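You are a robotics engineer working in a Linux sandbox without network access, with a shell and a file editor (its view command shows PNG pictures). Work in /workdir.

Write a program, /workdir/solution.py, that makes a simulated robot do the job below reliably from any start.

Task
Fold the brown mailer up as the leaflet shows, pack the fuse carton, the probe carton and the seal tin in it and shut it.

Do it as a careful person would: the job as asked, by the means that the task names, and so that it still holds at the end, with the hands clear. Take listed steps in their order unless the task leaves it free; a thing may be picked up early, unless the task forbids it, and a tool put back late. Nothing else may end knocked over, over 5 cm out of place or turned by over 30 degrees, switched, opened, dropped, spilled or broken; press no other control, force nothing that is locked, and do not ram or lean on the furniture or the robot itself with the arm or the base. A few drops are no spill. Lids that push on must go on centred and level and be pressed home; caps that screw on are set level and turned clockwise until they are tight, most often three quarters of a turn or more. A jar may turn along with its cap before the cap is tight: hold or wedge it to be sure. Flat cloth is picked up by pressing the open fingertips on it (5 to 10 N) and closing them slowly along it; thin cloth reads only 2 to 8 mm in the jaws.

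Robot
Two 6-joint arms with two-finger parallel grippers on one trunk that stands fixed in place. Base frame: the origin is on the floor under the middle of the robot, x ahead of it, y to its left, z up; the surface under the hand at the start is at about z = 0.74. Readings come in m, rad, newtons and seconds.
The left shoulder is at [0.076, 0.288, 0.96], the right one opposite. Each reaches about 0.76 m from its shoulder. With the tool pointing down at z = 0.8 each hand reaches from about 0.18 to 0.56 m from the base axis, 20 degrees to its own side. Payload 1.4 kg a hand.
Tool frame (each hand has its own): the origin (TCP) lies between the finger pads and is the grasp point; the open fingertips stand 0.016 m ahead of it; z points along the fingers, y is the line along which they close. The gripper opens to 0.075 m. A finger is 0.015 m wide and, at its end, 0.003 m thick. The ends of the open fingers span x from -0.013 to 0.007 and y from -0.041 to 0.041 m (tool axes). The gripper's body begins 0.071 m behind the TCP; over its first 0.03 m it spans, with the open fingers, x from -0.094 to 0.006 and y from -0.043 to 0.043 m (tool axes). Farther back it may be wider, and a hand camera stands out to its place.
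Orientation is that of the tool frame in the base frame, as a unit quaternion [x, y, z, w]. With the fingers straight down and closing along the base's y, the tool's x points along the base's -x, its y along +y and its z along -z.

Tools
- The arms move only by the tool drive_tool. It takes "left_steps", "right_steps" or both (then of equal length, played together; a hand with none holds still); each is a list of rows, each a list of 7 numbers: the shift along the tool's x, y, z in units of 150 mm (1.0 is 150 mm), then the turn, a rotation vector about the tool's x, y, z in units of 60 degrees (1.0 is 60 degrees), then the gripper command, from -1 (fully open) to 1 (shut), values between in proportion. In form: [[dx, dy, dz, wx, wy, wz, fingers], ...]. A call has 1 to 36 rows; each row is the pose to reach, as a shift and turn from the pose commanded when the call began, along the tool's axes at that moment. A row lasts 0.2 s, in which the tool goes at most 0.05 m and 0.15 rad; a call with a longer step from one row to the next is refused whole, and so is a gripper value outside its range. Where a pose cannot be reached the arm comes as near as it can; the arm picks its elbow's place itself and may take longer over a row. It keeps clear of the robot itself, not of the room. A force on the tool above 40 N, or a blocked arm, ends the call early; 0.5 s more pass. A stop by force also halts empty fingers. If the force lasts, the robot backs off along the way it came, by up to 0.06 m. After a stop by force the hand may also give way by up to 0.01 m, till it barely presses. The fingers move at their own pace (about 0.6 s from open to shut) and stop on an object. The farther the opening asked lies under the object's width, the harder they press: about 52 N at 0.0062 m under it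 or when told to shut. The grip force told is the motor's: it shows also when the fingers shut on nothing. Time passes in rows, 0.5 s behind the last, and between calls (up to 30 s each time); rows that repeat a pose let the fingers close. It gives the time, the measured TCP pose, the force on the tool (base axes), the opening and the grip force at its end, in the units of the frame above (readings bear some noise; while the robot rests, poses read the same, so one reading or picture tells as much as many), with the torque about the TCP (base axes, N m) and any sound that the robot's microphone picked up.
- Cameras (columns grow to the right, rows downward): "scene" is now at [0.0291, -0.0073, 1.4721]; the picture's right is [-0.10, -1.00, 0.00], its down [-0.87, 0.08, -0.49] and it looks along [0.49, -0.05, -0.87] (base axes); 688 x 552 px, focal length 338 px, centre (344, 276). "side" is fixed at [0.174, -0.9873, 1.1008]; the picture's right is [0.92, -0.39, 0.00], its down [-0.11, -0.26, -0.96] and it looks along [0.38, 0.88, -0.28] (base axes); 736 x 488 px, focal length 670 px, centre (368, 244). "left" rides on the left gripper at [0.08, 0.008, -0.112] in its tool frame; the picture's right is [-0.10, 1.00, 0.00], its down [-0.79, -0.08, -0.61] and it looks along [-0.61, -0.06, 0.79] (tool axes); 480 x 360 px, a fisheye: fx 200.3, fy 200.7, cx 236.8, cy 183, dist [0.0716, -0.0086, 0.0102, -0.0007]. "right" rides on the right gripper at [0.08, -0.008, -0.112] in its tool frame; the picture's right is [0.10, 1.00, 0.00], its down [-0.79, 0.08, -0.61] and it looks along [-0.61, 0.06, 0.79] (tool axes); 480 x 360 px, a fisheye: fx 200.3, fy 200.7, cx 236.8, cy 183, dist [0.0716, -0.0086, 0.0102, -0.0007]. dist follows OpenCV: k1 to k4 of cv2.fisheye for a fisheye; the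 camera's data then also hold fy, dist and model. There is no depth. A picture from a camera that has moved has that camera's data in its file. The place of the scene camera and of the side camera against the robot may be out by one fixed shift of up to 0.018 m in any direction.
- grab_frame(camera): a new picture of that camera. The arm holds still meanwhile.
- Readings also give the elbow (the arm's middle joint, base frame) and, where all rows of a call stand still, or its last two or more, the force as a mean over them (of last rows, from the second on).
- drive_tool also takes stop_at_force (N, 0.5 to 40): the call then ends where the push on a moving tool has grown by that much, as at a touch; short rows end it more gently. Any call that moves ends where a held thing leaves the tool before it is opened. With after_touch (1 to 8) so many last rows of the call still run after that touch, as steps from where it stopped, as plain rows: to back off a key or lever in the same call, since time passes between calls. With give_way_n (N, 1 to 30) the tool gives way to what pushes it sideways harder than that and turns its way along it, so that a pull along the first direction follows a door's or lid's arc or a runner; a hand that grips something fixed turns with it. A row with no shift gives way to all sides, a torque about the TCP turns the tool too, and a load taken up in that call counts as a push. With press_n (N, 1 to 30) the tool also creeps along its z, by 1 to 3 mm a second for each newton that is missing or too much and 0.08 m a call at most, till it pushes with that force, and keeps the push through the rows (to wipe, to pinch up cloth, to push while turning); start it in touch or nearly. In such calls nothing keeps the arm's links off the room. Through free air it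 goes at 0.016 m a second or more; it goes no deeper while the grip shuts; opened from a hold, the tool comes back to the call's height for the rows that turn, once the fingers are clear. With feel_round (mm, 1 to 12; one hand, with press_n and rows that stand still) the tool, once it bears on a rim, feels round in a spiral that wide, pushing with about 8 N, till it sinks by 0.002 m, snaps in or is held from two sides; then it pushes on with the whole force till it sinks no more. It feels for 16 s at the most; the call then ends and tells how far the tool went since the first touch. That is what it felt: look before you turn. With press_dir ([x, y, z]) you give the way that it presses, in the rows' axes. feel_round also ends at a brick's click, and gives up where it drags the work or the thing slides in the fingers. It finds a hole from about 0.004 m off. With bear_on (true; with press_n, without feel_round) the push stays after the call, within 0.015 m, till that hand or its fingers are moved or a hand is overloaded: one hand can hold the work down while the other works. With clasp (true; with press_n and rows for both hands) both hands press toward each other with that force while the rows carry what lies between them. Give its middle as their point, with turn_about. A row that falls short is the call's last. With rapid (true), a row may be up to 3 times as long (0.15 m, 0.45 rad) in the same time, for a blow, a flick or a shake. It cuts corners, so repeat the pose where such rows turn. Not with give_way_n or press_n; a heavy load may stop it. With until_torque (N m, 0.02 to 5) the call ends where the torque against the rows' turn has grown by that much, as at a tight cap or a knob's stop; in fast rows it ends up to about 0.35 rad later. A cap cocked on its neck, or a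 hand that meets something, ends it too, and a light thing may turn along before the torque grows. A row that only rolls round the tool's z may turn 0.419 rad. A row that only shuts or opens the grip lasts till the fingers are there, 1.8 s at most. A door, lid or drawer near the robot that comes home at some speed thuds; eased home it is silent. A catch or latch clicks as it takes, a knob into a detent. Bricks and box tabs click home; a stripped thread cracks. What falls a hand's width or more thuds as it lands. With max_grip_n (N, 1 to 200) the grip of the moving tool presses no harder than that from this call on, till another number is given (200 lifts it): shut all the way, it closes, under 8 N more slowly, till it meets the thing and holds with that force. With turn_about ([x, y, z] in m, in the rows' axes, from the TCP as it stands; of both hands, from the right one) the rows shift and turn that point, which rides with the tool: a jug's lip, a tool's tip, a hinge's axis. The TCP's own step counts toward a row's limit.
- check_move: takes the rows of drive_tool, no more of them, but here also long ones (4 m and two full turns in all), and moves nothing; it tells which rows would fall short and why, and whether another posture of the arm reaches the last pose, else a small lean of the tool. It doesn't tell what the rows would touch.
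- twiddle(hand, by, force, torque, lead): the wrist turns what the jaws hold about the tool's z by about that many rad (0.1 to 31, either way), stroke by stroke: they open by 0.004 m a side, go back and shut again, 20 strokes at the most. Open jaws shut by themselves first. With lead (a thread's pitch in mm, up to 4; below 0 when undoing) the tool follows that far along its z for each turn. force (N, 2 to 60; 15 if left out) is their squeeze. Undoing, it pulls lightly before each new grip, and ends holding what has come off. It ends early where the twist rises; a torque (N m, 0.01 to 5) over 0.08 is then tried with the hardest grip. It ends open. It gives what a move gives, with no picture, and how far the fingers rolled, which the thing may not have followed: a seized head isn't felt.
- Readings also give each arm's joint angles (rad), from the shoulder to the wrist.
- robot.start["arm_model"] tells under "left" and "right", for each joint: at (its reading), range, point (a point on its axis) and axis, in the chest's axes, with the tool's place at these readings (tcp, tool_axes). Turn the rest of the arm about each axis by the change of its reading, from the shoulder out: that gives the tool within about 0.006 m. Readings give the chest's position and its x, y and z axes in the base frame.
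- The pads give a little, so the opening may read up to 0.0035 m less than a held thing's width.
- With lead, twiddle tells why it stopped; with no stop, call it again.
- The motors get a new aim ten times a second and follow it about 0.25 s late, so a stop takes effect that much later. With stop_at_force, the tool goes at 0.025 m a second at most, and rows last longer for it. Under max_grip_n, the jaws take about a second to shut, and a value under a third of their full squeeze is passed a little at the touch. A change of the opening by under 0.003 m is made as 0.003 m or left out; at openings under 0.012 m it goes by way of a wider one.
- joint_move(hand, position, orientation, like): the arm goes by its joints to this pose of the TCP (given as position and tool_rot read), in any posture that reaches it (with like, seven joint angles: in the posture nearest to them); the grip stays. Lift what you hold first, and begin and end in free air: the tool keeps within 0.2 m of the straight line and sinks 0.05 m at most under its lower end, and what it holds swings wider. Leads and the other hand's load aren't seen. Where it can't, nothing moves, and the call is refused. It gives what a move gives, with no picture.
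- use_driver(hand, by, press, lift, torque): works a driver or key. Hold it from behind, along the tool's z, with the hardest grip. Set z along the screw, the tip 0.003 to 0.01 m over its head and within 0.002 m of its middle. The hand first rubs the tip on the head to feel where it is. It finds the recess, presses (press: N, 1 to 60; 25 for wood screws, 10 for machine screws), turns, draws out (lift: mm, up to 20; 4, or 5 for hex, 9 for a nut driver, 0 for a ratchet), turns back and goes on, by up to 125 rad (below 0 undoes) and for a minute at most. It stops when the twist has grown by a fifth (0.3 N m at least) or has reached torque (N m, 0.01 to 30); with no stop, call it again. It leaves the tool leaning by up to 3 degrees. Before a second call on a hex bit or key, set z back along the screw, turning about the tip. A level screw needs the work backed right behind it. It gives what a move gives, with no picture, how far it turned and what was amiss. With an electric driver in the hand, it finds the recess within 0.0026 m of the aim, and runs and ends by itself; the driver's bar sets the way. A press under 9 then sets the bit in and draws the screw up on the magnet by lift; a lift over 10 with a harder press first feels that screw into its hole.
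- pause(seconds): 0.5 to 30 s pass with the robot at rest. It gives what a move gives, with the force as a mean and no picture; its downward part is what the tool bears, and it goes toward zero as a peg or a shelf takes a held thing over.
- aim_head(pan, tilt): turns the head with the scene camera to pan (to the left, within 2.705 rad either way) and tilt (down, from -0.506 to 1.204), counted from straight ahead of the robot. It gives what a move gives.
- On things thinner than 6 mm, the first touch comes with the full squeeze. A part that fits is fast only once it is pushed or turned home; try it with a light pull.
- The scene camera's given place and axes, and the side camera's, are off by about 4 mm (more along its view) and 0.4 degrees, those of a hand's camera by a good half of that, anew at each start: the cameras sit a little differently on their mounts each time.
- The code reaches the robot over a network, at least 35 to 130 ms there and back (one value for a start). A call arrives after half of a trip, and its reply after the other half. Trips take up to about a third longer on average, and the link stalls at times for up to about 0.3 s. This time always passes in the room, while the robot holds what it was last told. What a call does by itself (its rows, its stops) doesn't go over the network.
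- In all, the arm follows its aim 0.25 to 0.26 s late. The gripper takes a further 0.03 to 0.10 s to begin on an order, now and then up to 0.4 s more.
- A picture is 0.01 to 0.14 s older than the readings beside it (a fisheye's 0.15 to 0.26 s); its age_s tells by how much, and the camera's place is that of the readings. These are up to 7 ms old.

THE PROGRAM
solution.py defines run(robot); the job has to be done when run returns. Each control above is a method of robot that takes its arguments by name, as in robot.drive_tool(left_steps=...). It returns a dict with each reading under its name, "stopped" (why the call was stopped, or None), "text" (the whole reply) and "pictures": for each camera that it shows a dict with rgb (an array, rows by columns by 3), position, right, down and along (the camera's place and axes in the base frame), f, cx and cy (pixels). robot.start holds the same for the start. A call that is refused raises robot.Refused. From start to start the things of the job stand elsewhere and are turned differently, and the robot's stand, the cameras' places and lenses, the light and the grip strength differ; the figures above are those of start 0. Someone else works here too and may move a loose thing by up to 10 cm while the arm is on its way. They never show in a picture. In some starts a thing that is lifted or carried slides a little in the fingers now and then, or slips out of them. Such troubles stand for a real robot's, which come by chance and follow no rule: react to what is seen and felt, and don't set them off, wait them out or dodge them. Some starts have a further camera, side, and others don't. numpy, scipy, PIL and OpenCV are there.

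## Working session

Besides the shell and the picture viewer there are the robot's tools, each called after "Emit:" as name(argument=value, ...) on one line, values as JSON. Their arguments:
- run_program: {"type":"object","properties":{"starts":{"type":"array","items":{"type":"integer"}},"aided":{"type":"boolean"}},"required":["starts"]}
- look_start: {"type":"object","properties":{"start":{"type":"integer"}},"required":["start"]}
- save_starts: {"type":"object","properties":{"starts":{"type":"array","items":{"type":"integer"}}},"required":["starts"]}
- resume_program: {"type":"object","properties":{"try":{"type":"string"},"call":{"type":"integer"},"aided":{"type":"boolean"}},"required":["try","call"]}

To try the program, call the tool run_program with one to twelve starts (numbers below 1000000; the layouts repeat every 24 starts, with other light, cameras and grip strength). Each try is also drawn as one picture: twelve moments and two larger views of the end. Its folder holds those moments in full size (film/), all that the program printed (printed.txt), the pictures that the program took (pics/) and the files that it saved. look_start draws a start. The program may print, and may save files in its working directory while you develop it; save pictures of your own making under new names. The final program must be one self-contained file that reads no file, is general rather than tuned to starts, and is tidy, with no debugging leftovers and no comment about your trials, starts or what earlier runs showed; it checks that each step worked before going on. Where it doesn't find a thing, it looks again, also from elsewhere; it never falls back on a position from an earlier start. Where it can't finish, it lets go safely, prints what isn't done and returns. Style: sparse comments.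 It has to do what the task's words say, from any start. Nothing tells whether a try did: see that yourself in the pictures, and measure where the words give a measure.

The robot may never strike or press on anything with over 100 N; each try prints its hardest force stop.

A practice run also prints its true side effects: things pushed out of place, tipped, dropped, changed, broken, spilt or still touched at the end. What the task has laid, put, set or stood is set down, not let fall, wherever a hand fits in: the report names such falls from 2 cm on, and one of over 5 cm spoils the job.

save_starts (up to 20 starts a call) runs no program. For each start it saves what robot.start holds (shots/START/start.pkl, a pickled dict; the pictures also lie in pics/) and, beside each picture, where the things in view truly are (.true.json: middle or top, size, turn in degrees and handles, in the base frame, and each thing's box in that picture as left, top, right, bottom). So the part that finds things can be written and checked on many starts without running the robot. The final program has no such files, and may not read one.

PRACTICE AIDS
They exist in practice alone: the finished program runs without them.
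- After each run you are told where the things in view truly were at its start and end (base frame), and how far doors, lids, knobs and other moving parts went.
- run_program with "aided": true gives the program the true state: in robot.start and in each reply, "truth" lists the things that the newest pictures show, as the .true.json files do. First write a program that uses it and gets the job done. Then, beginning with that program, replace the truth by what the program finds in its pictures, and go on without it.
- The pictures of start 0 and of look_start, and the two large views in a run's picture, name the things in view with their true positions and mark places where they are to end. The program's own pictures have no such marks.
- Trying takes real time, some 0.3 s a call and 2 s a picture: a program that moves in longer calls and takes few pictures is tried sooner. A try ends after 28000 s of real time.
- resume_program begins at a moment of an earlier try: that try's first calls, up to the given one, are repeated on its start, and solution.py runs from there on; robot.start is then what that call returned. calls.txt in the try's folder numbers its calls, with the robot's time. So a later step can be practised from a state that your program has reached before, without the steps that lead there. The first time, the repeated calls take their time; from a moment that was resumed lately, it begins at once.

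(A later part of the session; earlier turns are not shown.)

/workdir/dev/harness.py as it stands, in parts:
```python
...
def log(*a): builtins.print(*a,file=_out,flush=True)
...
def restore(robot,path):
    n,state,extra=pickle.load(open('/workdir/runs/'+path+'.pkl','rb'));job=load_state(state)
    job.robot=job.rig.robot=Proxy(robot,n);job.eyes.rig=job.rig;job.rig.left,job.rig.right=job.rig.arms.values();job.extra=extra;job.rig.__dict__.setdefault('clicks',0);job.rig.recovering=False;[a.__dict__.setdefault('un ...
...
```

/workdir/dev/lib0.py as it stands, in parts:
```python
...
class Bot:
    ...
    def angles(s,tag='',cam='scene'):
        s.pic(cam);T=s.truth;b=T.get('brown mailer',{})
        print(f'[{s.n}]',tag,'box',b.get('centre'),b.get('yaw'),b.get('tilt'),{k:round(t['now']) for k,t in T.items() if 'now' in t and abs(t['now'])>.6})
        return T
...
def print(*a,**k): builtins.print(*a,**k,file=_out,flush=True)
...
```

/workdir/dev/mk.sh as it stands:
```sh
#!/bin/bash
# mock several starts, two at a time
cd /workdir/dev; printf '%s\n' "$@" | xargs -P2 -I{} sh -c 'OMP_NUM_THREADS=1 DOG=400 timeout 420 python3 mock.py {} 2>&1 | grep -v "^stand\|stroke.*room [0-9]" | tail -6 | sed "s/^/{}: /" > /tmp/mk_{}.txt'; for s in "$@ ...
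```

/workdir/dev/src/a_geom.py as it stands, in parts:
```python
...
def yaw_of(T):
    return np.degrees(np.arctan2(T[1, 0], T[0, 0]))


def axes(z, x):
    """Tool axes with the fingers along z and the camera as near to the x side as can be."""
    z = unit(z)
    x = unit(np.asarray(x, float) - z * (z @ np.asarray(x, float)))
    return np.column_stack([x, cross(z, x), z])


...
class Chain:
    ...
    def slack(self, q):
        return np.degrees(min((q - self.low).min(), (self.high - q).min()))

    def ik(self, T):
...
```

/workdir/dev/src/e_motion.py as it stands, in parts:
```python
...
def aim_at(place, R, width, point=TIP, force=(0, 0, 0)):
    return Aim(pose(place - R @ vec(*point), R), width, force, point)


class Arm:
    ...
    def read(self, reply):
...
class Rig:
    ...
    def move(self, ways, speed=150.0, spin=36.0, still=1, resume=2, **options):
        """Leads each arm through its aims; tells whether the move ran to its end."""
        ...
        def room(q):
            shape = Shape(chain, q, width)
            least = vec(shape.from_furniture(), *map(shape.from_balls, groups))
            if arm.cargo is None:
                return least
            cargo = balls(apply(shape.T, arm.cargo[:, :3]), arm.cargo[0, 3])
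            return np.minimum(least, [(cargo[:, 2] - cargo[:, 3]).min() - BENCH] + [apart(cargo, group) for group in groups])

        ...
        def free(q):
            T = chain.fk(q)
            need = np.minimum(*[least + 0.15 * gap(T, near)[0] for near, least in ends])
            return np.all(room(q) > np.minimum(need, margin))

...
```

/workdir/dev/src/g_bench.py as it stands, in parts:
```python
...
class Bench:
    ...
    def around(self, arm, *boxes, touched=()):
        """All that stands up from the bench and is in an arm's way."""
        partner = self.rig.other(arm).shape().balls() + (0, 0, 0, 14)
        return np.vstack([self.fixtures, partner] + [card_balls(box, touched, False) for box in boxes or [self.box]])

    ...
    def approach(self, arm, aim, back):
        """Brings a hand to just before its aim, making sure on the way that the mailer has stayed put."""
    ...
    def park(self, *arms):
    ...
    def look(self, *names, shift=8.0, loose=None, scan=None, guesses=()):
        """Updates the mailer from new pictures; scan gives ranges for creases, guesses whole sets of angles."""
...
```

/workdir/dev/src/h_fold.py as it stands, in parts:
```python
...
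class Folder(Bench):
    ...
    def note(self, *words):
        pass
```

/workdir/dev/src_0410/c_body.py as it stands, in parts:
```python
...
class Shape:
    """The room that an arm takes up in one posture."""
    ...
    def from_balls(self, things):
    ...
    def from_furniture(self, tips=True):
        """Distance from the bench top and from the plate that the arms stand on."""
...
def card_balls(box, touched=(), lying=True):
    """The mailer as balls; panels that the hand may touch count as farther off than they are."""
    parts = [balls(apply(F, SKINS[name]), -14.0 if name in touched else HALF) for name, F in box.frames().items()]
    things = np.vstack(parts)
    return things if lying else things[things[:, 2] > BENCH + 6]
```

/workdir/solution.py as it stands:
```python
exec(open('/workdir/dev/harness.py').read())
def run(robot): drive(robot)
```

```bash
cd /workdir; cat dev/src/b_card.py dev/src/c_body.py; cat /tmp/a.py
```

```text
# The mailer's frame: origin under the middle of its floor, x toward its right wall, y toward its lid.
HALF = 1.5
FLOOR_X, FLOOR_Y, WALL = 98.4, 61.5, 68.0
EAR_X, LID_X, LID_Y, TUCK_Y = 95.0, 87.0, 129.4, 249.1
TOP_X, INNER_X, EDGE_X, TUCK_END = 166.4, 173.2, 240.2, 313.0
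SIDE = {1: "+", -1: "-"}


def both_sides(half):
    return half + [(-x, y) for x, y in half[::-1]]


def make_panels():
    """name: (parent, point on the crease, outward direction, outline)"""
    notch = [(10, -129.3), (8.7, -124.3), (5, -120.6), (1, -119.4)]
    tuck = [(83, TUCK_Y), (83, 295), (81, 303), (76, 309.5), (67, TUCK_END)]
    panels = {
        "floor": (None, (0, 0), (0, 0), both_sides([(FLOOR_X, -FLOOR_Y), (FLOOR_X, FLOOR_Y)])),
        "front": ("floor", (0, -FLOOR_Y), (0, -1), both_sides([(EAR_X, -FLOOR_Y), (EAR_X, -129.3)] + notch)),
        "back": ("floor", (0, FLOOR_Y), (0, 1), both_sides([(EAR_X, FLOOR_Y), (EAR_X, LID_Y)])),
        "lid": ("back", (0, LID_Y), (0, 1), both_sides([(LID_X, LID_Y), (LID_X, TUCK_Y)])),
        "tuck": ("lid", (0, TUCK_Y), (0, 1), both_sides(tuck)),
    }
    ear = [(EAR_X, 64.5), (149, 64.5), (153, 68), (153, 113), (131, 125.5), (EAR_X, 128)]
    wing = [(LID_X, 132), (100, 136), (115, 145), (135, 166), (147, 187), (147, 225), (LID_X, 244)]
    outer = [(FLOOR_X, -62.5), (TOP_X, -62.5), (TOP_X, 62.5), (FLOOR_X, 62.5)]
    top = [(TOP_X, -58.5), (INNER_X, -58.5), (INNER_X, 58.5), (TOP_X, 58.5)]
    inner = [(INNER_X, 58.5), (EDGE_X, 56), (EDGE_X, 44), (242.7, 43), (242.7, 21), (EDGE_X, 20)]
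    inner = inner + [(x, -y) for x, y in inner[::-1]]
    for s, tag in ((1, "+"), (-1, "-")):
        for name, parent, x, outline in (
            ("front_ear", "front", EAR_X, [(x, -y) for x, y in ear]),
            ("back_ear", "back", EAR_X, ear),
            ("wing", "lid", LID_X, wing),
            ("outer", "floor", FLOOR_X, outer),
            ("top", "outer" + tag, TOP_X, top),
            ("inner", "top" + tag, INNER_X, inner),
        ):
            panels[name + tag] = (parent, (s * x, 0), (s, 0), [(s * u, v) for u, v in outline])
    return panels


PANELS = make_panels()
CREASES = [name for name in PANELS if name != "floor"]


def crease_line(name):
    _, point, out, _ = PANELS[name]
    return vec(*point, HALF), cross(vec(*out, 0), EZ)


def crease_length(name):
    return np.ptp(np.array(PANELS[name][3]) @ crease_line(name)[1][:2])


def lineage(name):
    return [] if name == "floor" else lineage(PANELS[name][0]) + [name]


def offspring(name):
    return [other for other in CREASES if name in lineage(other)]


class Mailer:
    """Where the mailer is and how far each crease is folded."""

    def __init__(self, T, angles=None):
        self.T = T.copy()
        self.angles = dict.fromkeys(CREASES, 0.0) | (angles or {})

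    def but(self, angles=None, T=None):
        return Mailer(self.T if T is None else T, self.angles | (angles or {}))

    def frames(self):
        frames = {"floor": self.T}
        for name in CREASES:
            frames[name] = frames[PANELS[name][0]] @ turn_about(*crease_line(name), self.angles[name])
        return frames

    def at(self, x, y, z=0.0):
        return apply(self.T, (x, y, z))

    def on(self, panel, x, y, z=0.0):
        """Where a point of the flat blank is now."""
        return apply(self.frames()[panel], (x, y, z))

    def dir(self, x, y, z=0.0):
        return self.T[:3, :3] @ vec(x, y, z)


def make_rims(step):
    """Points along each panel's rim with their tangents and outward normals, in the flat blank."""
    rims = {}
    for name, (_, _, _, outline) in PANELS.items():
        outline = np.array(outline, float)
        if cv2.contourArea(outline.astype(np.float32), True) < 0:
            outline = outline[::-1]
        rows = []
        for a, b in zip(outline, np.roll(outline, -1, axis=0)):
            length = np.linalg.norm(b - a)
            n, t = int(round(length / step)), (b - a) / length
            rows += [[*(a + (b - a) * (i + 0.5) / n), HALF, *t, 0, t[1], -t[0], 0] for i in range(n)]
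        ring = resample(outline, 12)
        rims[name] = (np.array(rows), np.column_stack([ring, np.full(len(ring), HALF)]))
    return rims


RIMS = make_rims(5.0)


def block(xs, ys, zs):
    return np.array([(x, y, z) for x in xs for y in ys for z in zs], float)


def rod(a, b, radius):
    along = unit(b - a)
    u = unit(cross(along, EX if abs(along[0]) < 0.8 else EY))
    ring = [radius * (cosd(t) * u + sind(t) * cross(along, u)) for t in range(0, 360, 45)]
    return np.array([end + r for end in (a, b) for r in ring])


def faces(piece):
    return np.unique(np.round(ConvexHull(piece).equations, 4), axis=0)


def edge_points(piece, count):
    i, j = np.triu_indices(len(piece), 1)
    return np.vstack([piece] + [piece[i] + t * (piece[j] - piece[i]) for t in np.linspace(0, 1, count + 2)[1:-1]])


# Convex pieces of a gripper in its tool frame; the finger is the +y one, shut.
FINGER = np.vstack([block((-11, 6), (0, 3), [16]), block((-94, 6), (2, 23), [-58]), block((-94, 6), (2, 23), [-72])])
PALM = [block((-94, 6), (-43, 43), (-72, -100)), block((66, 105), (-22, 22), (-105, -142))]
FINGER_FACES, PALM_FACES = faces(FINGER), [faces(piece) for piece in PALM]
PLATE = block((-300, 140), (-420, 420), (800, 890))


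def hand_pieces(width):
    finger = FINGER + (0, width / 2, 0)
    return [finger, finger * (1, -1, 1)] + PALM


def limbs(T, points, dirs):
    """The rest of an arm as capsules: two ends and a radius each."""
    _, shoulder, elbow, wrist, side_motor, roll = points
    up = cross(dirs[2], unit(wrist - elbow))
    up *= np.sign(up @ (elbow - shoulder))
    inward = dirs[4] * np.sign(dirs[4] @ (roll - side_motor))
    return [
        (*apply(T, [(-15, 0, -140), (80, 0, -125)]), 11),
        (*apply(T, [(-44, 0, -115), (-44, 0, -175)]), 36),
        (side_motor + 25 * inward, side_motor - 25 * inward, 40),
        (wrist - 20 * dirs[3], wrist + 20 * dirs[3], 42),
        (wrist, side_motor, 36),
        (elbow + 55 * up, wrist, 38),
        (elbow + 55 * up, elbow, 54),
        (shoulder, elbow, 42),
    ]


def from_segment(P, a, b):
    t = np.clip((P - a) @ (b - a) / ((b - a) @ (b - a)), 0, 1)
    return np.sqrt(np.sum((P - a - t[:, None] * (b - a)) ** 2, axis=1))


def balls(points, radius):
    return np.column_stack([points, np.full(len(points), radius)])


def apart(first, second):
    return (cdist(first[:, :3], second[:, :3]) - first[:, 3:] - second[:, 3]).min()


class Shape:
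    """The room that an arm takes up in one posture."""

    def __init__(self, chain, q, width):
        self.T, points, dirs = chain.links(q)
        self.width, self.limbs = width, limbs(self.T, points, dirs)

    def pieces(self):
        hand = [apply(self.T, piece) for piece in hand_pieces(self.width)]
        return hand + [rod(a - 0.6 * r * unit(b - a), b + 0.6 * r * unit(b - a), r) for a, b, r in self.limbs]

    def balls(self, hand_count=3):
        hand = np.vstack([edge_points(piece, hand_count) for piece in hand_pieces(self.width)])
        hand = hand[np.unique(np.round(hand / 10), axis=0, return_index=True)[1]]
        rest = [balls(np.linspace(a, b, 2 + int(np.linalg.norm(b - a) / 20)), r) for a, b, r in self.limbs]
        return np.vstack([balls(apply(self.T, hand), 0)] + rest)

    def from_balls(self, things):
        if not len(things):
            return np.inf
        P, radius = things[:, :3], things[:, 3]
        least = min((from_segment(P, a, b) - radius).min() - r for a, b, r in self.limbs)
        local = (P - self.T[:3, 3]) @ self.T[:3, :3]
        near = np.sum((local - (0, 0, -65)) ** 2, axis=1) < (190 + radius) ** 2
        if near.any():
            local, radius = local[near], radius[near]
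            tests = [(local, planes) for planes in PALM_FACES]
            tests += [(local * (1, s, 1) - (0, self.width / 2, 0), FINGER_FACES) for s in (1, -1)]
            least = min([least] + [((Q @ planes[:, :3].T + planes[:, 3]).max(1) - radius).min() for Q, planes in tests])
        return least

    def from_furniture(self, tips=True):
        """Distance from the bench top and from the plate that the arms stand on."""
        hand = np.vstack(hand_pieces(self.width))
        hand = apply(self.T, hand if tips else hand[hand[:, 2] < 0])
        ends = np.array([(*p, r) for a, b, r in self.limbs[:-2] for p in (a, b)])
        things = np.vstack([balls(hand, 0), ends])
        outside = np.maximum(things[:, :3] - PLATE.max(0), PLATE.min(0) - things[:, :3])
        plate = np.linalg.norm(np.maximum(outside, 0), axis=1) - 15
        return (np.minimum(plate, things[:, 2] - BENCH) - things[:, 3]).min()


def make_skins(step):
    skins = {}
    for name, (_, _, _, outline) in PANELS.items():
        outline = np.array(outline, np.float32)
        (x0, y0), (x1, y1) = outline.min(0), outline.max(0)
        grid = [(x, y) for x in np.arange(x0, x1, step) for y in np.arange(y0, y1, step)]
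        inside = [p for p in grid if cv2.pointPolygonTest(outline, tuple(map(float, p)), True) > step / 2]
        flat = np.vstack([resample(outline, step / 2)] + inside)
        skins[name] = np.column_stack([flat, np.full(len(flat), HALF)])
    return skins


SKINS = make_skins(12.0)
PRESS_SPOTS = [(name, vec(x, y, 2 * HALF)) for name, (_, _, _, outline) in PANELS.items()
               for x in range(-210, 211, 35) for y in range(-105, 300, 35)
               if cv2.pointPolygonTest(np.array(outline, np.float32), (x, y), True) > 18]


def card_balls(box, touched=(), lying=True):
    """The mailer as balls; panels that the hand may touch count as farther off than they are."""
    parts = [balls(apply(F, SKINS[name]), -14.0 if name in touched else HALF) for name, F in box.frames().items()]
    things = np.vstack(parts)
    return things if lying else things[things[:, 2] > BENCH + 6]
import os;os.chdir('/tmp')
exec(open('/workdir/dev/harness.py').read())
print=builtins.print
class R:
    start={};Refused=Exception
j=restore(R(),'052_start20/cp_6');L,Rr=j.rig.left,j.rig.right;base=j.box
POSES=[flat_pose(430,6,-91),flat_pose(446,-4,-89)];ANG=(14,45,75,105,115,125,138)
pre=[[base.but({'front':a},T=T) for a in ANG] for T in POSES]
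CB=[[(card_balls(b,(),False),card_balls(b,offspring('front'),False)) for b in bs] for bs in pre]
def ev(p,bar=-99,verbose=False):
    m=99;rep=[]
    for bs,cb in zip(pre,CB):
        j.box=bs[0];a=fingertip(j.box.at(p[0],p[1],3),j.axes(1,p[2:5])[0],-EZ);q=L.chain.ik(a.T)
        if q is None: return -99
        SL=Shape(L.chain,q,0);h=[3*L.chain.slack(q),SL.from_furniture(False),SL.from_balls(np.vstack([c[0] for c in cb[3:]]))];m=min(m,*h)
        if m<bar: return m
        pb=SL.balls(2);Rs=between(j.axes(1,p[6:9],p[9:12],p[12:15]),125);r=[]
        for ang,b,c in zip(ANG,bs,cb):
            F=b.frames()['front'];pl=apply(F,(p[5],-116,0));pl[2]=max(pl[2],BENCH+4);aim=finger(pl,Rs[ang-14],b.dir(0,1),36,F[:3,2]-EZ);q=Rr.chain.ik(aim.T)
            if q is None: return -99
            S=Shape(Rr.chain,q,36);r.append([3*Rr.chain.slack(q),S.from_furniture(False)-4,S.from_balls(c[1]),S.from_balls(pb)-10]);m=min(m,*r[-1])
            if m<bar: return m
        rep.append((np.round(h),np.min(r,0).round()))
    if verbose: print(rep)
    return m
seed=int(sys.argv[1]);rng=np.random.default_rng(seed)
p0=np.array([18,25,5,45,178,62,99,42,0,134,53,-10,164,59,-15.]);p=p0.copy();best=ev(p,verbose=True)
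sc=np.array([6,4,5,4,8,4]+[6,4,8]*3,float);t0=time.time()
while time.time()-t0<100:
    t=p+sc*rng.standard_normal(15)*(rng.random(15)<.3)*rng.choice([1,.4]);t[0]=np.clip(t[0],0,45);t[1]=np.clip(t[1],0,30);t[5]=np.clip(t[5],45,70)
    v=ev(t,best)
    if v>best: best,p=v,t
print(round(best,1),p.round());ev(p.round(),verbose=True)
```

```bash
cd /workdir; ls runs/052_start20/pics | sed -n 60,130p | tr '\n' ' '
```

```text
055_left.png 059_left.json 059_left.png 063_left.json 063_left.png 068_left.json 068_left.png 073_scene.json 073_scene.png 075_scene.json 075_scene.png 076_left.json 076_left.png 083_left.json 083_left.png 084_right.json 084_right.png 091_scene.json 091_scene.png 093_scene.json 093_scene.png 094_left.json 094_left.png 101_left.json 101_left.png 102_right.json 102_right.png 108_scene.json 108_scene.png 111_scene.json 111_scene.png 112_left.json 112_left.png 113_right.json 113_right.png 116_scene.json 116_scene.png 117_left.json 117_left.png 118_right.json 118_right.png 121_scene.json 121_scene.png 122_left.json 122_left.png 123_right.json 123_right.png 127_scene.json 127_scene.png 128_right.json 128_right.png 137_left.json 137_left.png 139_left.json 139_left.png 143_scene.json 143_scene.png 144_left.json 144_left.png 150_left.json 150_left.png 152_left.json 152_left.png 157_scene.json 157_scene.png 158_left.json 158_left.png 164_scene.json 164_scene.png 165_left.json 165_left.png 
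```

View /workdir/start0/pics/000_side.png

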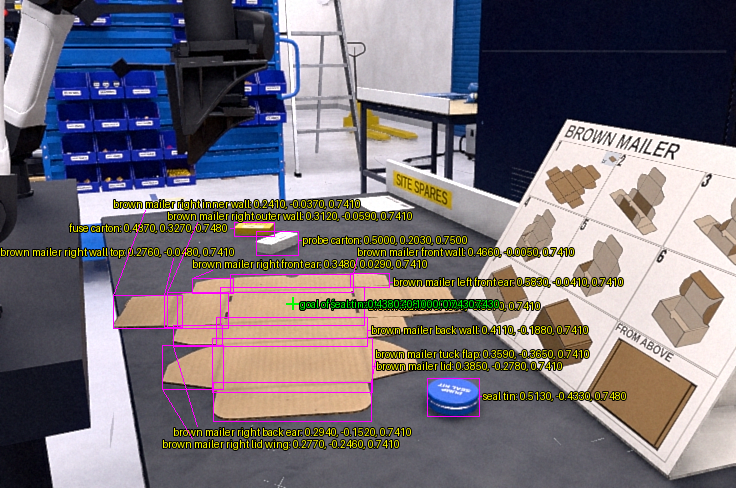

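```bash
cd /workdir; ls runs/052_start20/pics | grep "^3[345].*png" | tr '\n' ' '; cat dev/mm.py; python3 dev/mm.py 3 480 052_start20/342_left 052_start20/344_left 052_start20/350_right 052_start8/391_left 052_start8/393_left 052_start8/399_right
```

```text
333_right.png 335_right.png 339_scene.png 340_right.png 346_right.png 348_right.png 352_scene.png 353_right.png 357_right.png 359_right.png # mm.py cols width RUN/NAME[:crop] ...  (RUN like 048_start23, NAME a prefix in pics/ or the run folder)
import sys,glob,cv2,numpy as np,os
cols,w=int(sys.argv[1]),int(sys.argv[2]);ims=[];out='/workdir/pics/m.png'
if os.path.exists(out): os.remove(out)
for a in sys.argv[3:]:
    a,_,c=a.partition(':');r,n=a.split('/',1)
    fs=sorted(glob.glob(f'/workdir/runs/{r}/pics/{n}*.png'))or sorted(glob.glob(f'/workdir/runs/{r}/{n}*.[pj][np]g'))
    if not fs: print('missing',a)
    for f in fs:
        im=cv2.imread(f)
        if c: x0,y0,x1,y1=map(int,c.split(','));im=im[y0:y1,x0:x1]
        im=cv2.resize((255*(im/255)**.8).astype('u1'),(w,int(w*im.shape[0]/im.shape[1])),interpolation=cv2.INTER_CUBIC if im.shape[1]<w else cv2.INTER_AREA)
        cv2.putText(im,f.split('start')[-1].replace('/pics','')[:-4],(3,14),0,.5,(0,0,255),1);ims.append(im)
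h=max(i.shape[0] for i in ims);W=np.zeros((h*-(-len(ims)//cols),cols*w,3),'u1')
for i,im in enumerate(ims): W[i//cols*h:i//cols*h+im.shape[0],i%cols*w:i%cols*w+w]=im
cv2.imwrite(out,W);print(len(ims),W.shape)
missing 052_start20/342_left
missing 052_start20/344_left
missing 052_start20/350_right
missing 052_start8/391_left
missing 052_start8/393_left
missing 052_start8/399_rightTraceback (most recent call last):
  File "/workdir/dev/mm.py", line 14, in <module>
    h=max(i.shape[0] for i in ims);W=np.zeros((h*-(-len(ims)//cols),cols*w,3),'u1')
ValueError: max() iterable argument is empty
```

View /workdir/pics/m.png

```text
The path /workdir/pics/m.png does not exist. Please provide a valid path.
```

```bash
cd /workdir; ls runs/052_start20/pics | grep "^3[345].*png" | tr '\n' ' '; echo;  ls runs/052_start8/pics | grep "^3[89].*png" | tr '\n' ' '; python3 dev/mm.py 3 480 052_start20/34[0-5]_left 052_start20/34[78]_right 052_start8/39[0-4]_left 052_start8/39[5-8]_right
```

```text
333_right.png 335_right.png 339_scene.png 340_right.png 346_right.png 348_right.png 352_scene.png 353_right.png 357_right.png 359_right.png 
382_right.png 384_right.png 388_scene.png 389_right.png 395_right.png 397_right.png missing 052_start20/34[0-5]_left
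missing 052_start8/39[0-4]_left
3 (360, 1440, 3)
```

```bash
cd /workdir; ls runs/052_start20/pics | wc -l; ls runs/052_start20/pics | tail -4;  python3 dev/mm.py 2 640 052_start20/34[68]_right 052_start8/39[57]_right; python3 - <<'E'
import pickle
print(open('/workdir/runs/052_start20/calls.txt').read().split('\n')[338:352])
E
```

```text
364
505_scene.json
505_scene.png
506_side.json
506_side.png
4 (960, 1280, 3)
['339 669.5 s grab_frame', '340 669.6 s grab_frame', '341 671.1 s drive_tool', '342 672.6 s drive_tool', '343 672.7 s grab_frame', '344 675.9 s drive_tool', '345 675.9 s grab_frame', '346 678.6 s drive_tool', '347 680.0 s drive_tool', '348 683.9 s drive_tool', '349 684.0 s grab_frame', '350 687.0 s drive_tool', '351 687.0 s grab_frame', '352 690.2 s drive_tool']
```

View /workdir/pics/m.png

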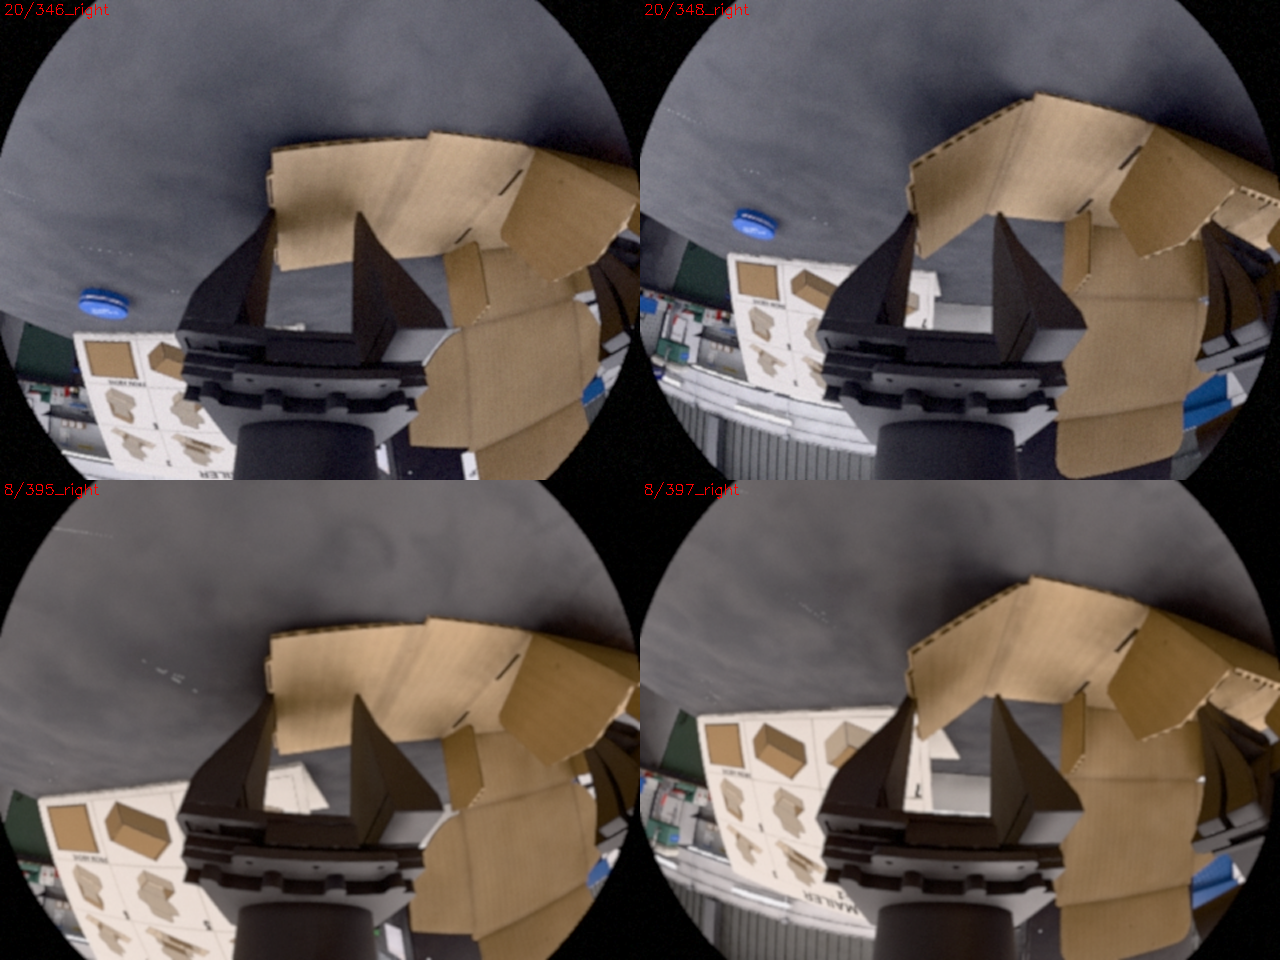

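```bash
cd /tmp; cat > /tmp/b.py <<'E'
import os;os.chdir('/tmp')
exec(open('/workdir/dev/harness.py').read())
print=builtins.print
class R:
    start={};Refused=Exception
j=restore(R(),'052_start20/cp_9');L,Rr=j.rig.left,j.rig.right
print(j.box.T[:3,3],yaw_of(j.box.T),{k:round(v) for k,v in j.box.angles.items() if v})
print(np.degrees(L.chain.low),np.degrees(L.chain.high))
th=card_balls(j.box,['front_ear-','back_ear-'],False)
for st,pt in [((0,62,180),(6,0,0)),((0,70,180),(6,0,10)),((0,42,0),(-40,0,-10)),((180,42,180),(-40,0,-10)),((0,90,0),(6,0,0)),((180,62,0),(6,0,0)),((0,0,180),(-3,0,16)),((0,0,0),(-3,0,16)),((-20,42,-20),(-40,0,-10)),((20,42,20),(-40,0,-10))]:
    Rm=j.axes(1,st)[0];a=aim_at(j.box.at(-100,0,66),Rm,60,pt);q=L.chain.ik(a.T)
    if q is None: print(st,'none');continue
    S=Shape(L.chain,q,60);print(st,np.degrees(q).round(),'slack %.0f furn %.0f things %.0f'%(L.chain.slack(q),S.from_furniture(),S.from_balls(th)))
E
python3 b.py; cat /workdir/dev/src/a_geom.py | sed -n 95,180p
```

```text
[441.9   3.7 740. ] -89.14279889810675 {'front': 64, 'back': 75, 'lid': 0, 'tuck': 16, 'front_ear+': 72, 'back_ear+': 81, 'front_ear-': 72, 'back_ear-': 82}
[-148.  -88.    2.  -88.    2. -118.] [173. 118. 175.  88. 178. 118.]
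(0, 62, 180) [ 11.  37. 111.  11.  30. -66.] slack 28 furn 28 things 13
(0, 70, 180) [  7.  38. 113.   8.  22. -68.] slack 20 furn 12 things 13
(0, 42, 0) [ 13.  40. 107.  21.  50. 109.] slack 9 furn 66 things 11
(180, 42, 180) [ 38.  76.  37.  97. 121. -42.] slack -9 furn 66 things 11
(0, 90, 0) [  5.  80. 108. -98.   5. 180.] slack -62 furn -34 things 10
(180, 62, 0) none
(0, 0, 180) [ 32.  46.  77.  57.  90. -57.] slack 31 furn 66 things 13
(0, 0, 0) [ 22.  38.  91.  51.  90. 113.] slack 5 furn 66 things 13
(-20, 42, -20) [13. 50. 87. 49. 48. 82.] slack 36 furn 66 things 0
(20, 42, 20) [ 16.  33. 122.  -3.  57. 135.] slack -17 furn 66 things 8


def blend(A, B, t):
    R = A[:3, :3] @ expm(t * logm(A[:3, :3].T @ B[:3, :3]))
    return pose(A[:3, 3] + t * (B[:3, 3] - A[:3, 3]), R)


def gap(A, B):
    return np.linalg.norm(A[:3, 3] - B[:3, 3]), np.degrees(np.linalg.norm(logm(A[:3, :3].T @ B[:3, :3])))


def resample(points, step):
    points = np.asarray(points, float)
    out = []
    for a, b in zip(points, np.roll(points, -1, axis=0)):
        n = max(1, int(round(np.linalg.norm(b - a) / step)))
        out += [a + (b - a) * i / n for i in range(n)]
    return np.array(out)


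class Chain:
    """Kinematics of one arm."""

    USED = [0, 1, 3, 4, 5, 6]
    WRIST = vec(-44, 0, -166)

    def __init__(self, model, chest):
        chest = np.array(chest)
        self.at = np.array(model["at"])[self.USED]
        self.points = (np.array(model["point"])[self.USED] + chest) * 1000
        self.axes = np.array([unit(model["axis"][i]) for i in self.USED])
        self.low, self.high = np.array(model["range"])[self.USED].T
        R = Rotation.from_matrix(np.array(model["tool_axes"]).T).as_matrix()
        self.tool = pose((np.array(model["tcp"]) + chest) * 1000, R)
        self.side = -np.sign(self.axes[0, 2])

    def links(self, q):
        R, t = np.eye(3), np.zeros(3)
        points, dirs = np.empty((6, 3)), np.empty((6, 3))
        for i in range(6):
            a, p = R @ self.axes[i], R @ self.points[i] + t
            points[i], dirs[i] = p, a
            Q = expm(a * (q[i] - self.at[i]))
            R, t = Q @ R, Q @ (t - p) + p
        return pose(t, R) @ self.tool, points, dirs

    def fk(self, q):
        return self.links(q)[0]

    def jacobian(self, q, point=(0, 0, 0)):
        """The tool's pose and the Jacobian of a point given in the tool's frame."""
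        T, points, dirs = self.links(q)
        return T, np.vstack([cross(dirs.T, (apply(T, point) - points).T), dirs.T])

    def rough_ik(self, T):
        """Closed-form joint angles for the nominal arm, or None beyond its reach."""
        wrist = apply(T, self.WRIST) - self.points[0]
        pan = np.arctan2(wrist[1], wrist[0])
        out, normal = vec(np.cos(pan), np.sin(pan), 0), vec(-np.sin(pan), np.cos(pan), 0)
        z = T[:3, 2]
        pitch = np.arctan2(z @ out, z[2]) % (2 * np.pi)
        r = wrist @ out - 20 - 74 * np.sin(pitch)
        h = wrist[2] - 41 - 74 * np.cos(pitch)
        upper, fore = 264.0, 252.2
        c = (r * r + h * h - upper ** 2 - fore ** 2) / (2 * upper * fore)
        if abs(c) > 0.985:
            return None
        bend = np.arccos(c)
        lean = np.arctan2(r, h) - np.arctan2(fore * np.sin(bend), upper + fore * c)
        yaw_axis = out * -np.cos(pitch) + EZ * np.sin(pitch)
        roll = np.arctan2(T[:3, 1] @ yaw_axis, -T[:3, 0] @ yaw_axis)
        return vec(-self.side * pan, lean, bend + 0.2402, pitch - lean - bend - 0.2402,
                   np.pi / 2 + self.side * np.arcsin(np.clip(z @ normal, -1, 1)), -self.side * roll)

    def slack(self, q):
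        return np.degrees(min((q - self.low).min(), (self.high - q).min()))

    def ik(self, T):
        q = self.rough_ik(T)
        if q is None:
            return None
        now, J = self.jacobian(q)
        e = np.r_[T[:3, 3] - now[:3, 3], logm(T[:3, :3] @ now[:3, :3].T)]
        scale = vec(1, 1, 1, 200, 200, 200)
        J = J * scale[:, None]
        return q + J.T @ np.linalg.solve(J @ J.T + 30 * np.eye(6), e * scale)
```

```bash
cd /workdir; cat dev/mock.py | head -70; cat > solution.py <<'E'
exec(open('/workdir/dev/harness.py').read())
def ears(job,arm,m,stance,point,thick,out,force,end=95):
    self=job
    edge = np.interp(out, (0,36, 58), (128,125.5, 113))
    R, way = self.axes(-m, stance)[0], []
    for t in np.linspace(0, 1, 4):
        box = self.box.but({wall: self.box.angles[wall] * (1 - t) + end * t for wall in ("front", "back")})
        a, b = (box.on(wall + "_ear" + SIDE[m], m * (EAR_X + out), side * edge, HALF) for wall, side in (("front", -1), ("back", 1)))
        way.append(aim_at((a + b) / 2, R, min((b - a) @ box.dir(0, 1) - thick, OPEN), point, -(0.6 + 0.4 * t) * force * EZ))
    log('widths',[round(a.width) for a in way],'room',[round(self.room(arm,a,self.around(arm,touched=CREASES))) for a in way])
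    self.approach(arm, way[0], 30 * EZ)
    self.move(arm, way[0].but(force=(0, 0, 0)), way[0], speed=20)
    self.note("on ears", arm,'side')
    for a in way[1:]:
        self.move(arm, a, speed=8, still=2); self.note("ears", arm,'side')
def run(robot):
    job=restore(robot,'052_start20/cp_9');L=job.rig.left
    job.park();job.look(loose={'front':3,'back':3})
    ears(job,L,-1,(-5,42,-5),(-45,0,-14),14,32,14)
    job.free(L);job.park(L);job.look(loose={'front':6,'back':6})
    ears(job,L,-1,(0,66,180),(6,0,4),5,30,16)
    job.free(L);job.park(L);job.look(loose={'front':6,'back':6})
E
```

```text
# dry run of solution.py against a kinematic stand-in: python3 mock.py START
import sys,os,traceback
D='/tmp/mock'+sys.argv[1];os.makedirs(D,exist_ok=True);os.chdir(D);os.environ.setdefault('DOG','120')
exec(compile(open(os.environ.get('SOL','/workdir/solution.py')).read(),'solution.py','exec'))
STANDS=json.load(open('/workdir/dev/stands.json'));N=int(sys.argv[1]);_S=STANDS[str(N%24)]
find_stand=lambda pic: flat_pose(*_S[:3])
find_bench=lambda pic: (_S[3],_S[4])
_seat=Folder.seat
def _mock_seat(job,arm,m): job.rig.clicks+=1;_seat(job,arm,m);job.rig.clicks+=1
Folder.seat=_mock_seat
JOBS=[]
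_init=Bench.__init__
def _mock_init(job,r): _init(job,r);JOBS.append(job)
Bench.__init__=_mock_init
class Mock:
    class Refused(Exception): pass
    def __init__(s,n):
        s.start=start(n);s.ch={h:Chain(s.start['arm_model'][h],s.start['chest position']) for h in HANDS}
        s.T={h:s.ch[h].tool.copy() for h in HANDS};s.w={h:75 for h in HANDS};s.t=0;s.grip={h:200 for h in HANDS};s.held={};s.items=make_items();T=truth(n);s.box=true_box(T)
        for i in s.items: i.T=flat_pose(*np.array(T[i.name]['centre'][:2])*1000,T[i.name]['yaw'])
        s.mount={h:inv(s.T[h])@Picture(h,s.start['pictures'][h],cast=1).T for h in HANDS}
    def reply(s):
        r={'stopped':None,'text':'time_s: 0','time_s':s.t}
        for h in HANDS:
            q=s.ch[h].ik(s.T[h]);r|={h+'_position':list(s.T[h][:3,3]/1000),h+'_tool_rot':list(Rotation.from_matrix(s.T[h][:3,:3]).as_quat()),h+'_joint angles':list(np.insert(q,2,0)),h+'_width':s.w[h]/1000,h+'_gripper_force':0,h+'_force':[0,0,0],h+'_torque':[0,0,0]}
        return r
    def drive_tool(s,**a):
        for h in HANDS:
            rows=a.get(h+'_steps')
            if not rows: continue
            assert len(rows)<=36;T0=s.T[h]
            for r in rows:
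                T=T0@pose(np.array(r[:3])*150,expm(np.array(r[3:6])*np.pi/3));d,t=gap(T,s.T[h]);assert d<=50 and t<=8.6,(d,t);s.T[h]=T;s.w[h]=(1-r[6])*37.5
            for a_ in [JOBS[-1].rig.arms[h]]*(JOBS[-1].stand is not None):
                d=a_.shape().from_balls(JOBS[-1].standing)
                if d<5: log('NEAR STAND',h,round(d),[f.name for f in traceback.extract_stack() if 'src' in f.filename][-7:-3])
            n=len(rows);s.grip[h]=a.get('max_grip_n',s.grip[h])
            if h in s.held:
                i,rel=s.held[h];i.T=s.T[h]@rel
                if s.w[h]>i.size[1]: del s.held[h];i.T=flat_pose(*i.T[:2,3],yaw_of(i.T))
                else: s.w[h]=i.size[1]-1
            elif s.w[h]<1 and s.grip[h]<100:
                s.w[h]=10
                for i in s.items:
                    if np.linalg.norm(i.T[:3,3]-apply(s.T[h],TIP))<35 and s.grip[h]<12: s.held[h]=i,inv(s.T[h])@i.T;s.w[h]=i.size[1]-1
        s.t+=.2*n+.6;return s.reply()
    def joint_move(s,hand,position,orientation,like): s.T[hand]=pose(np.array(position)*1000,Rotation.from_quat(orientation).as_matrix());return s.reply()
    def pause(s,seconds): s.t+=seconds;return s.reply()
    def aim_head(s,**a): return s.reply()
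    def check_move(s,**a): return {'text':'every row is in reach'}
    def grab_frame(s,camera):
        d=dict(s.start['pictures'][camera])
        if camera in HANDS:
            T=s.T[camera]@s.mount[camera];d|=dict(position=T[:3,3]/1000,right=T[:3,0],down=T[:3,1],along=T[:3,2])
        job=JOBS[-1];pic=Picture(camera,d,cast=1);pic.given=pic.T.copy();job.eyes.place(pic);m=draw_mailer(pic,(job.box or s.box).frames())
        rgb=np.where(m[...,None]>0,np.array([190,150,105],'u1'),np.array([70,70,70],'u1'))
        for i,c in zip(s.items,((230,230,230),(220,180,30),(30,90,200))): pic.fill(rgb,cv2.convexHull(pic.project(i.corners()).astype('f4'))[:,0],c)
        d['rgb']=rgb
        return {'pictures':{camera:d},'truth':None}
def _true_q(arm):
    q=arm.chain.ik(arm.aim.T) if hasattr(arm,'aim') else None
    return arm.read_q if q is None else q
Arm.q=property(_true_q)
_restore=restore
def restore(robot,path):
    job=_restore(robot,path)
    for h,a in job.rig.arms.items(): robot.T[h]=a.commanded.copy();robot.w[h]=a.aim.width
    JOBS.append(job)
    for i,j in zip(robot.items,job.items):
        if j.T is not None: i.T=j.T.copy()
```

```bash
cd /workdir; dev/mk.sh 20
```

```text
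20: widths [75, 75, 55, 36] room [13, 12, 10, 10]
20: widths [75, 75, 68, 49] room [15, 13, 13, 12]
20:  cpu 1.8104684352874756
```

Emit:
resume_program(try="052_start20", call=290, aided=true)

```text
start 20: the program ran to its end; ended at 650 s after 37 calls; force stops 0; side effects: none; picture: runs/053_start20/film.png
truly, at the start (base frame, m): brown mailer middle [0.504, 0.062, 0.741], turned 139.0 degrees; fuse carton middle [0.356, 0.361, 0.748], turned -115.0 degrees; brown mailer inside top [0.501, 0.059, 0.743], turned 139.0 degrees; probe carton middle [0.655, 0.267, 0.75], turned -76.0 degrees; seal tin middle [0.575, -0.431, 0.748], turned 88.0 degrees; brown mailer right lid wing middle [0.294, -0.008, 0.741], turned to 0.0 degrees (shut 90.0, open 0.0); brown mailer tuck flap middle [0.32, -0.149, 0.741], turned to -0.0 degrees (shut 90.0, open 0.0); brown mailer lid middle [0.38, -0.081, 0.741], turned to -0.0 degrees (shut 90.0, open 0.0); brown mailer right back ear middle [0.35, 0.071, 0.741], turned to 0.0 degrees (shut 90.0, open 0.0); brown mailer back wall middle [0.441, -0.01, 0.741], turned to -0.0 degrees (shut 90.0, open 0.0); brown mailer left lid wing middle [0.464, -0.155, 0.741], turned to 0.0 degrees (shut 90.0, open 0.0); brown mailer right outer wall middle [0.404, 0.149, 0.741], turned to 0.0 degrees (shut 90.0, open 0.0); brown mailer right wall top middle [0.376, 0.173, 0.741], turned to 0.0 degrees (shut 90.0, open 0.0); brown mailer right inner wall middle [0.348, 0.197, 0.741], turned to 0.0 degrees (shut 90.0, open 0.0); brown mailer left back ear middle [0.535, -0.09, 0.741], turned to 0.0 degrees (shut 90.0, open 0.0); brown mailer left outer wall middle [0.604, -0.025, 0.741], turned to 0.0 degrees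 (shut 90.0, open 0.0)
truly, at the end (base frame, m): brown mailer middle [0.445, 0.003, 0.741], turned -89.0 degrees; fuse carton middle [0.359, 0.385, 0.748], turned -163.0 degrees; brown mailer inside top [0.449, 0.003, 0.743], turned -89.0 degrees; probe carton middle [0.655, 0.267, 0.75], turned -76.0 degrees; seal tin middle [0.575, -0.431, 0.748], turned 88.0 degrees
truly, parts that move: brown mailer right lid wing turns from 90 (shut) to 0 (open) degrees: 0 at the start, 0 to 0 on the way, 0 at the end; brown mailer tuck flap turns from 90 (shut) to 0 (open) degrees: -0 at the start, -0 to 44 on the way, 17.4 at the end; brown mailer lid turns from 90 (shut) to 0 (open) degrees: -0 at the start, -0.6 to 14 on the way, -0.6 at the end; brown mailer right back ear turns from 90 (shut) to 0 (open) degrees: 0 at the start, -8.7 to 140.7 on the way, 82 at the end; brown mailer back wall turns from 90 (shut) to 0 (open) degrees: -0 at the start, -0 to 139.2 on the way, 78.3 at the end; brown mailer left lid wing turns from 90 (shut) to 0 (open) degrees: 0 at the start, 0 to 0 on the way, 0 at the end; brown mailer right outer wall turns from 90 (shut) to 0 (open) degrees: 0 at the start, -0.2 to 0.2 on the way, 0.2 at the end; brown mailer right wall top turns from 90 (shut) to 0 (open) degrees: 0 at the start, 0 to 0 on the way, -0 at the end
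```

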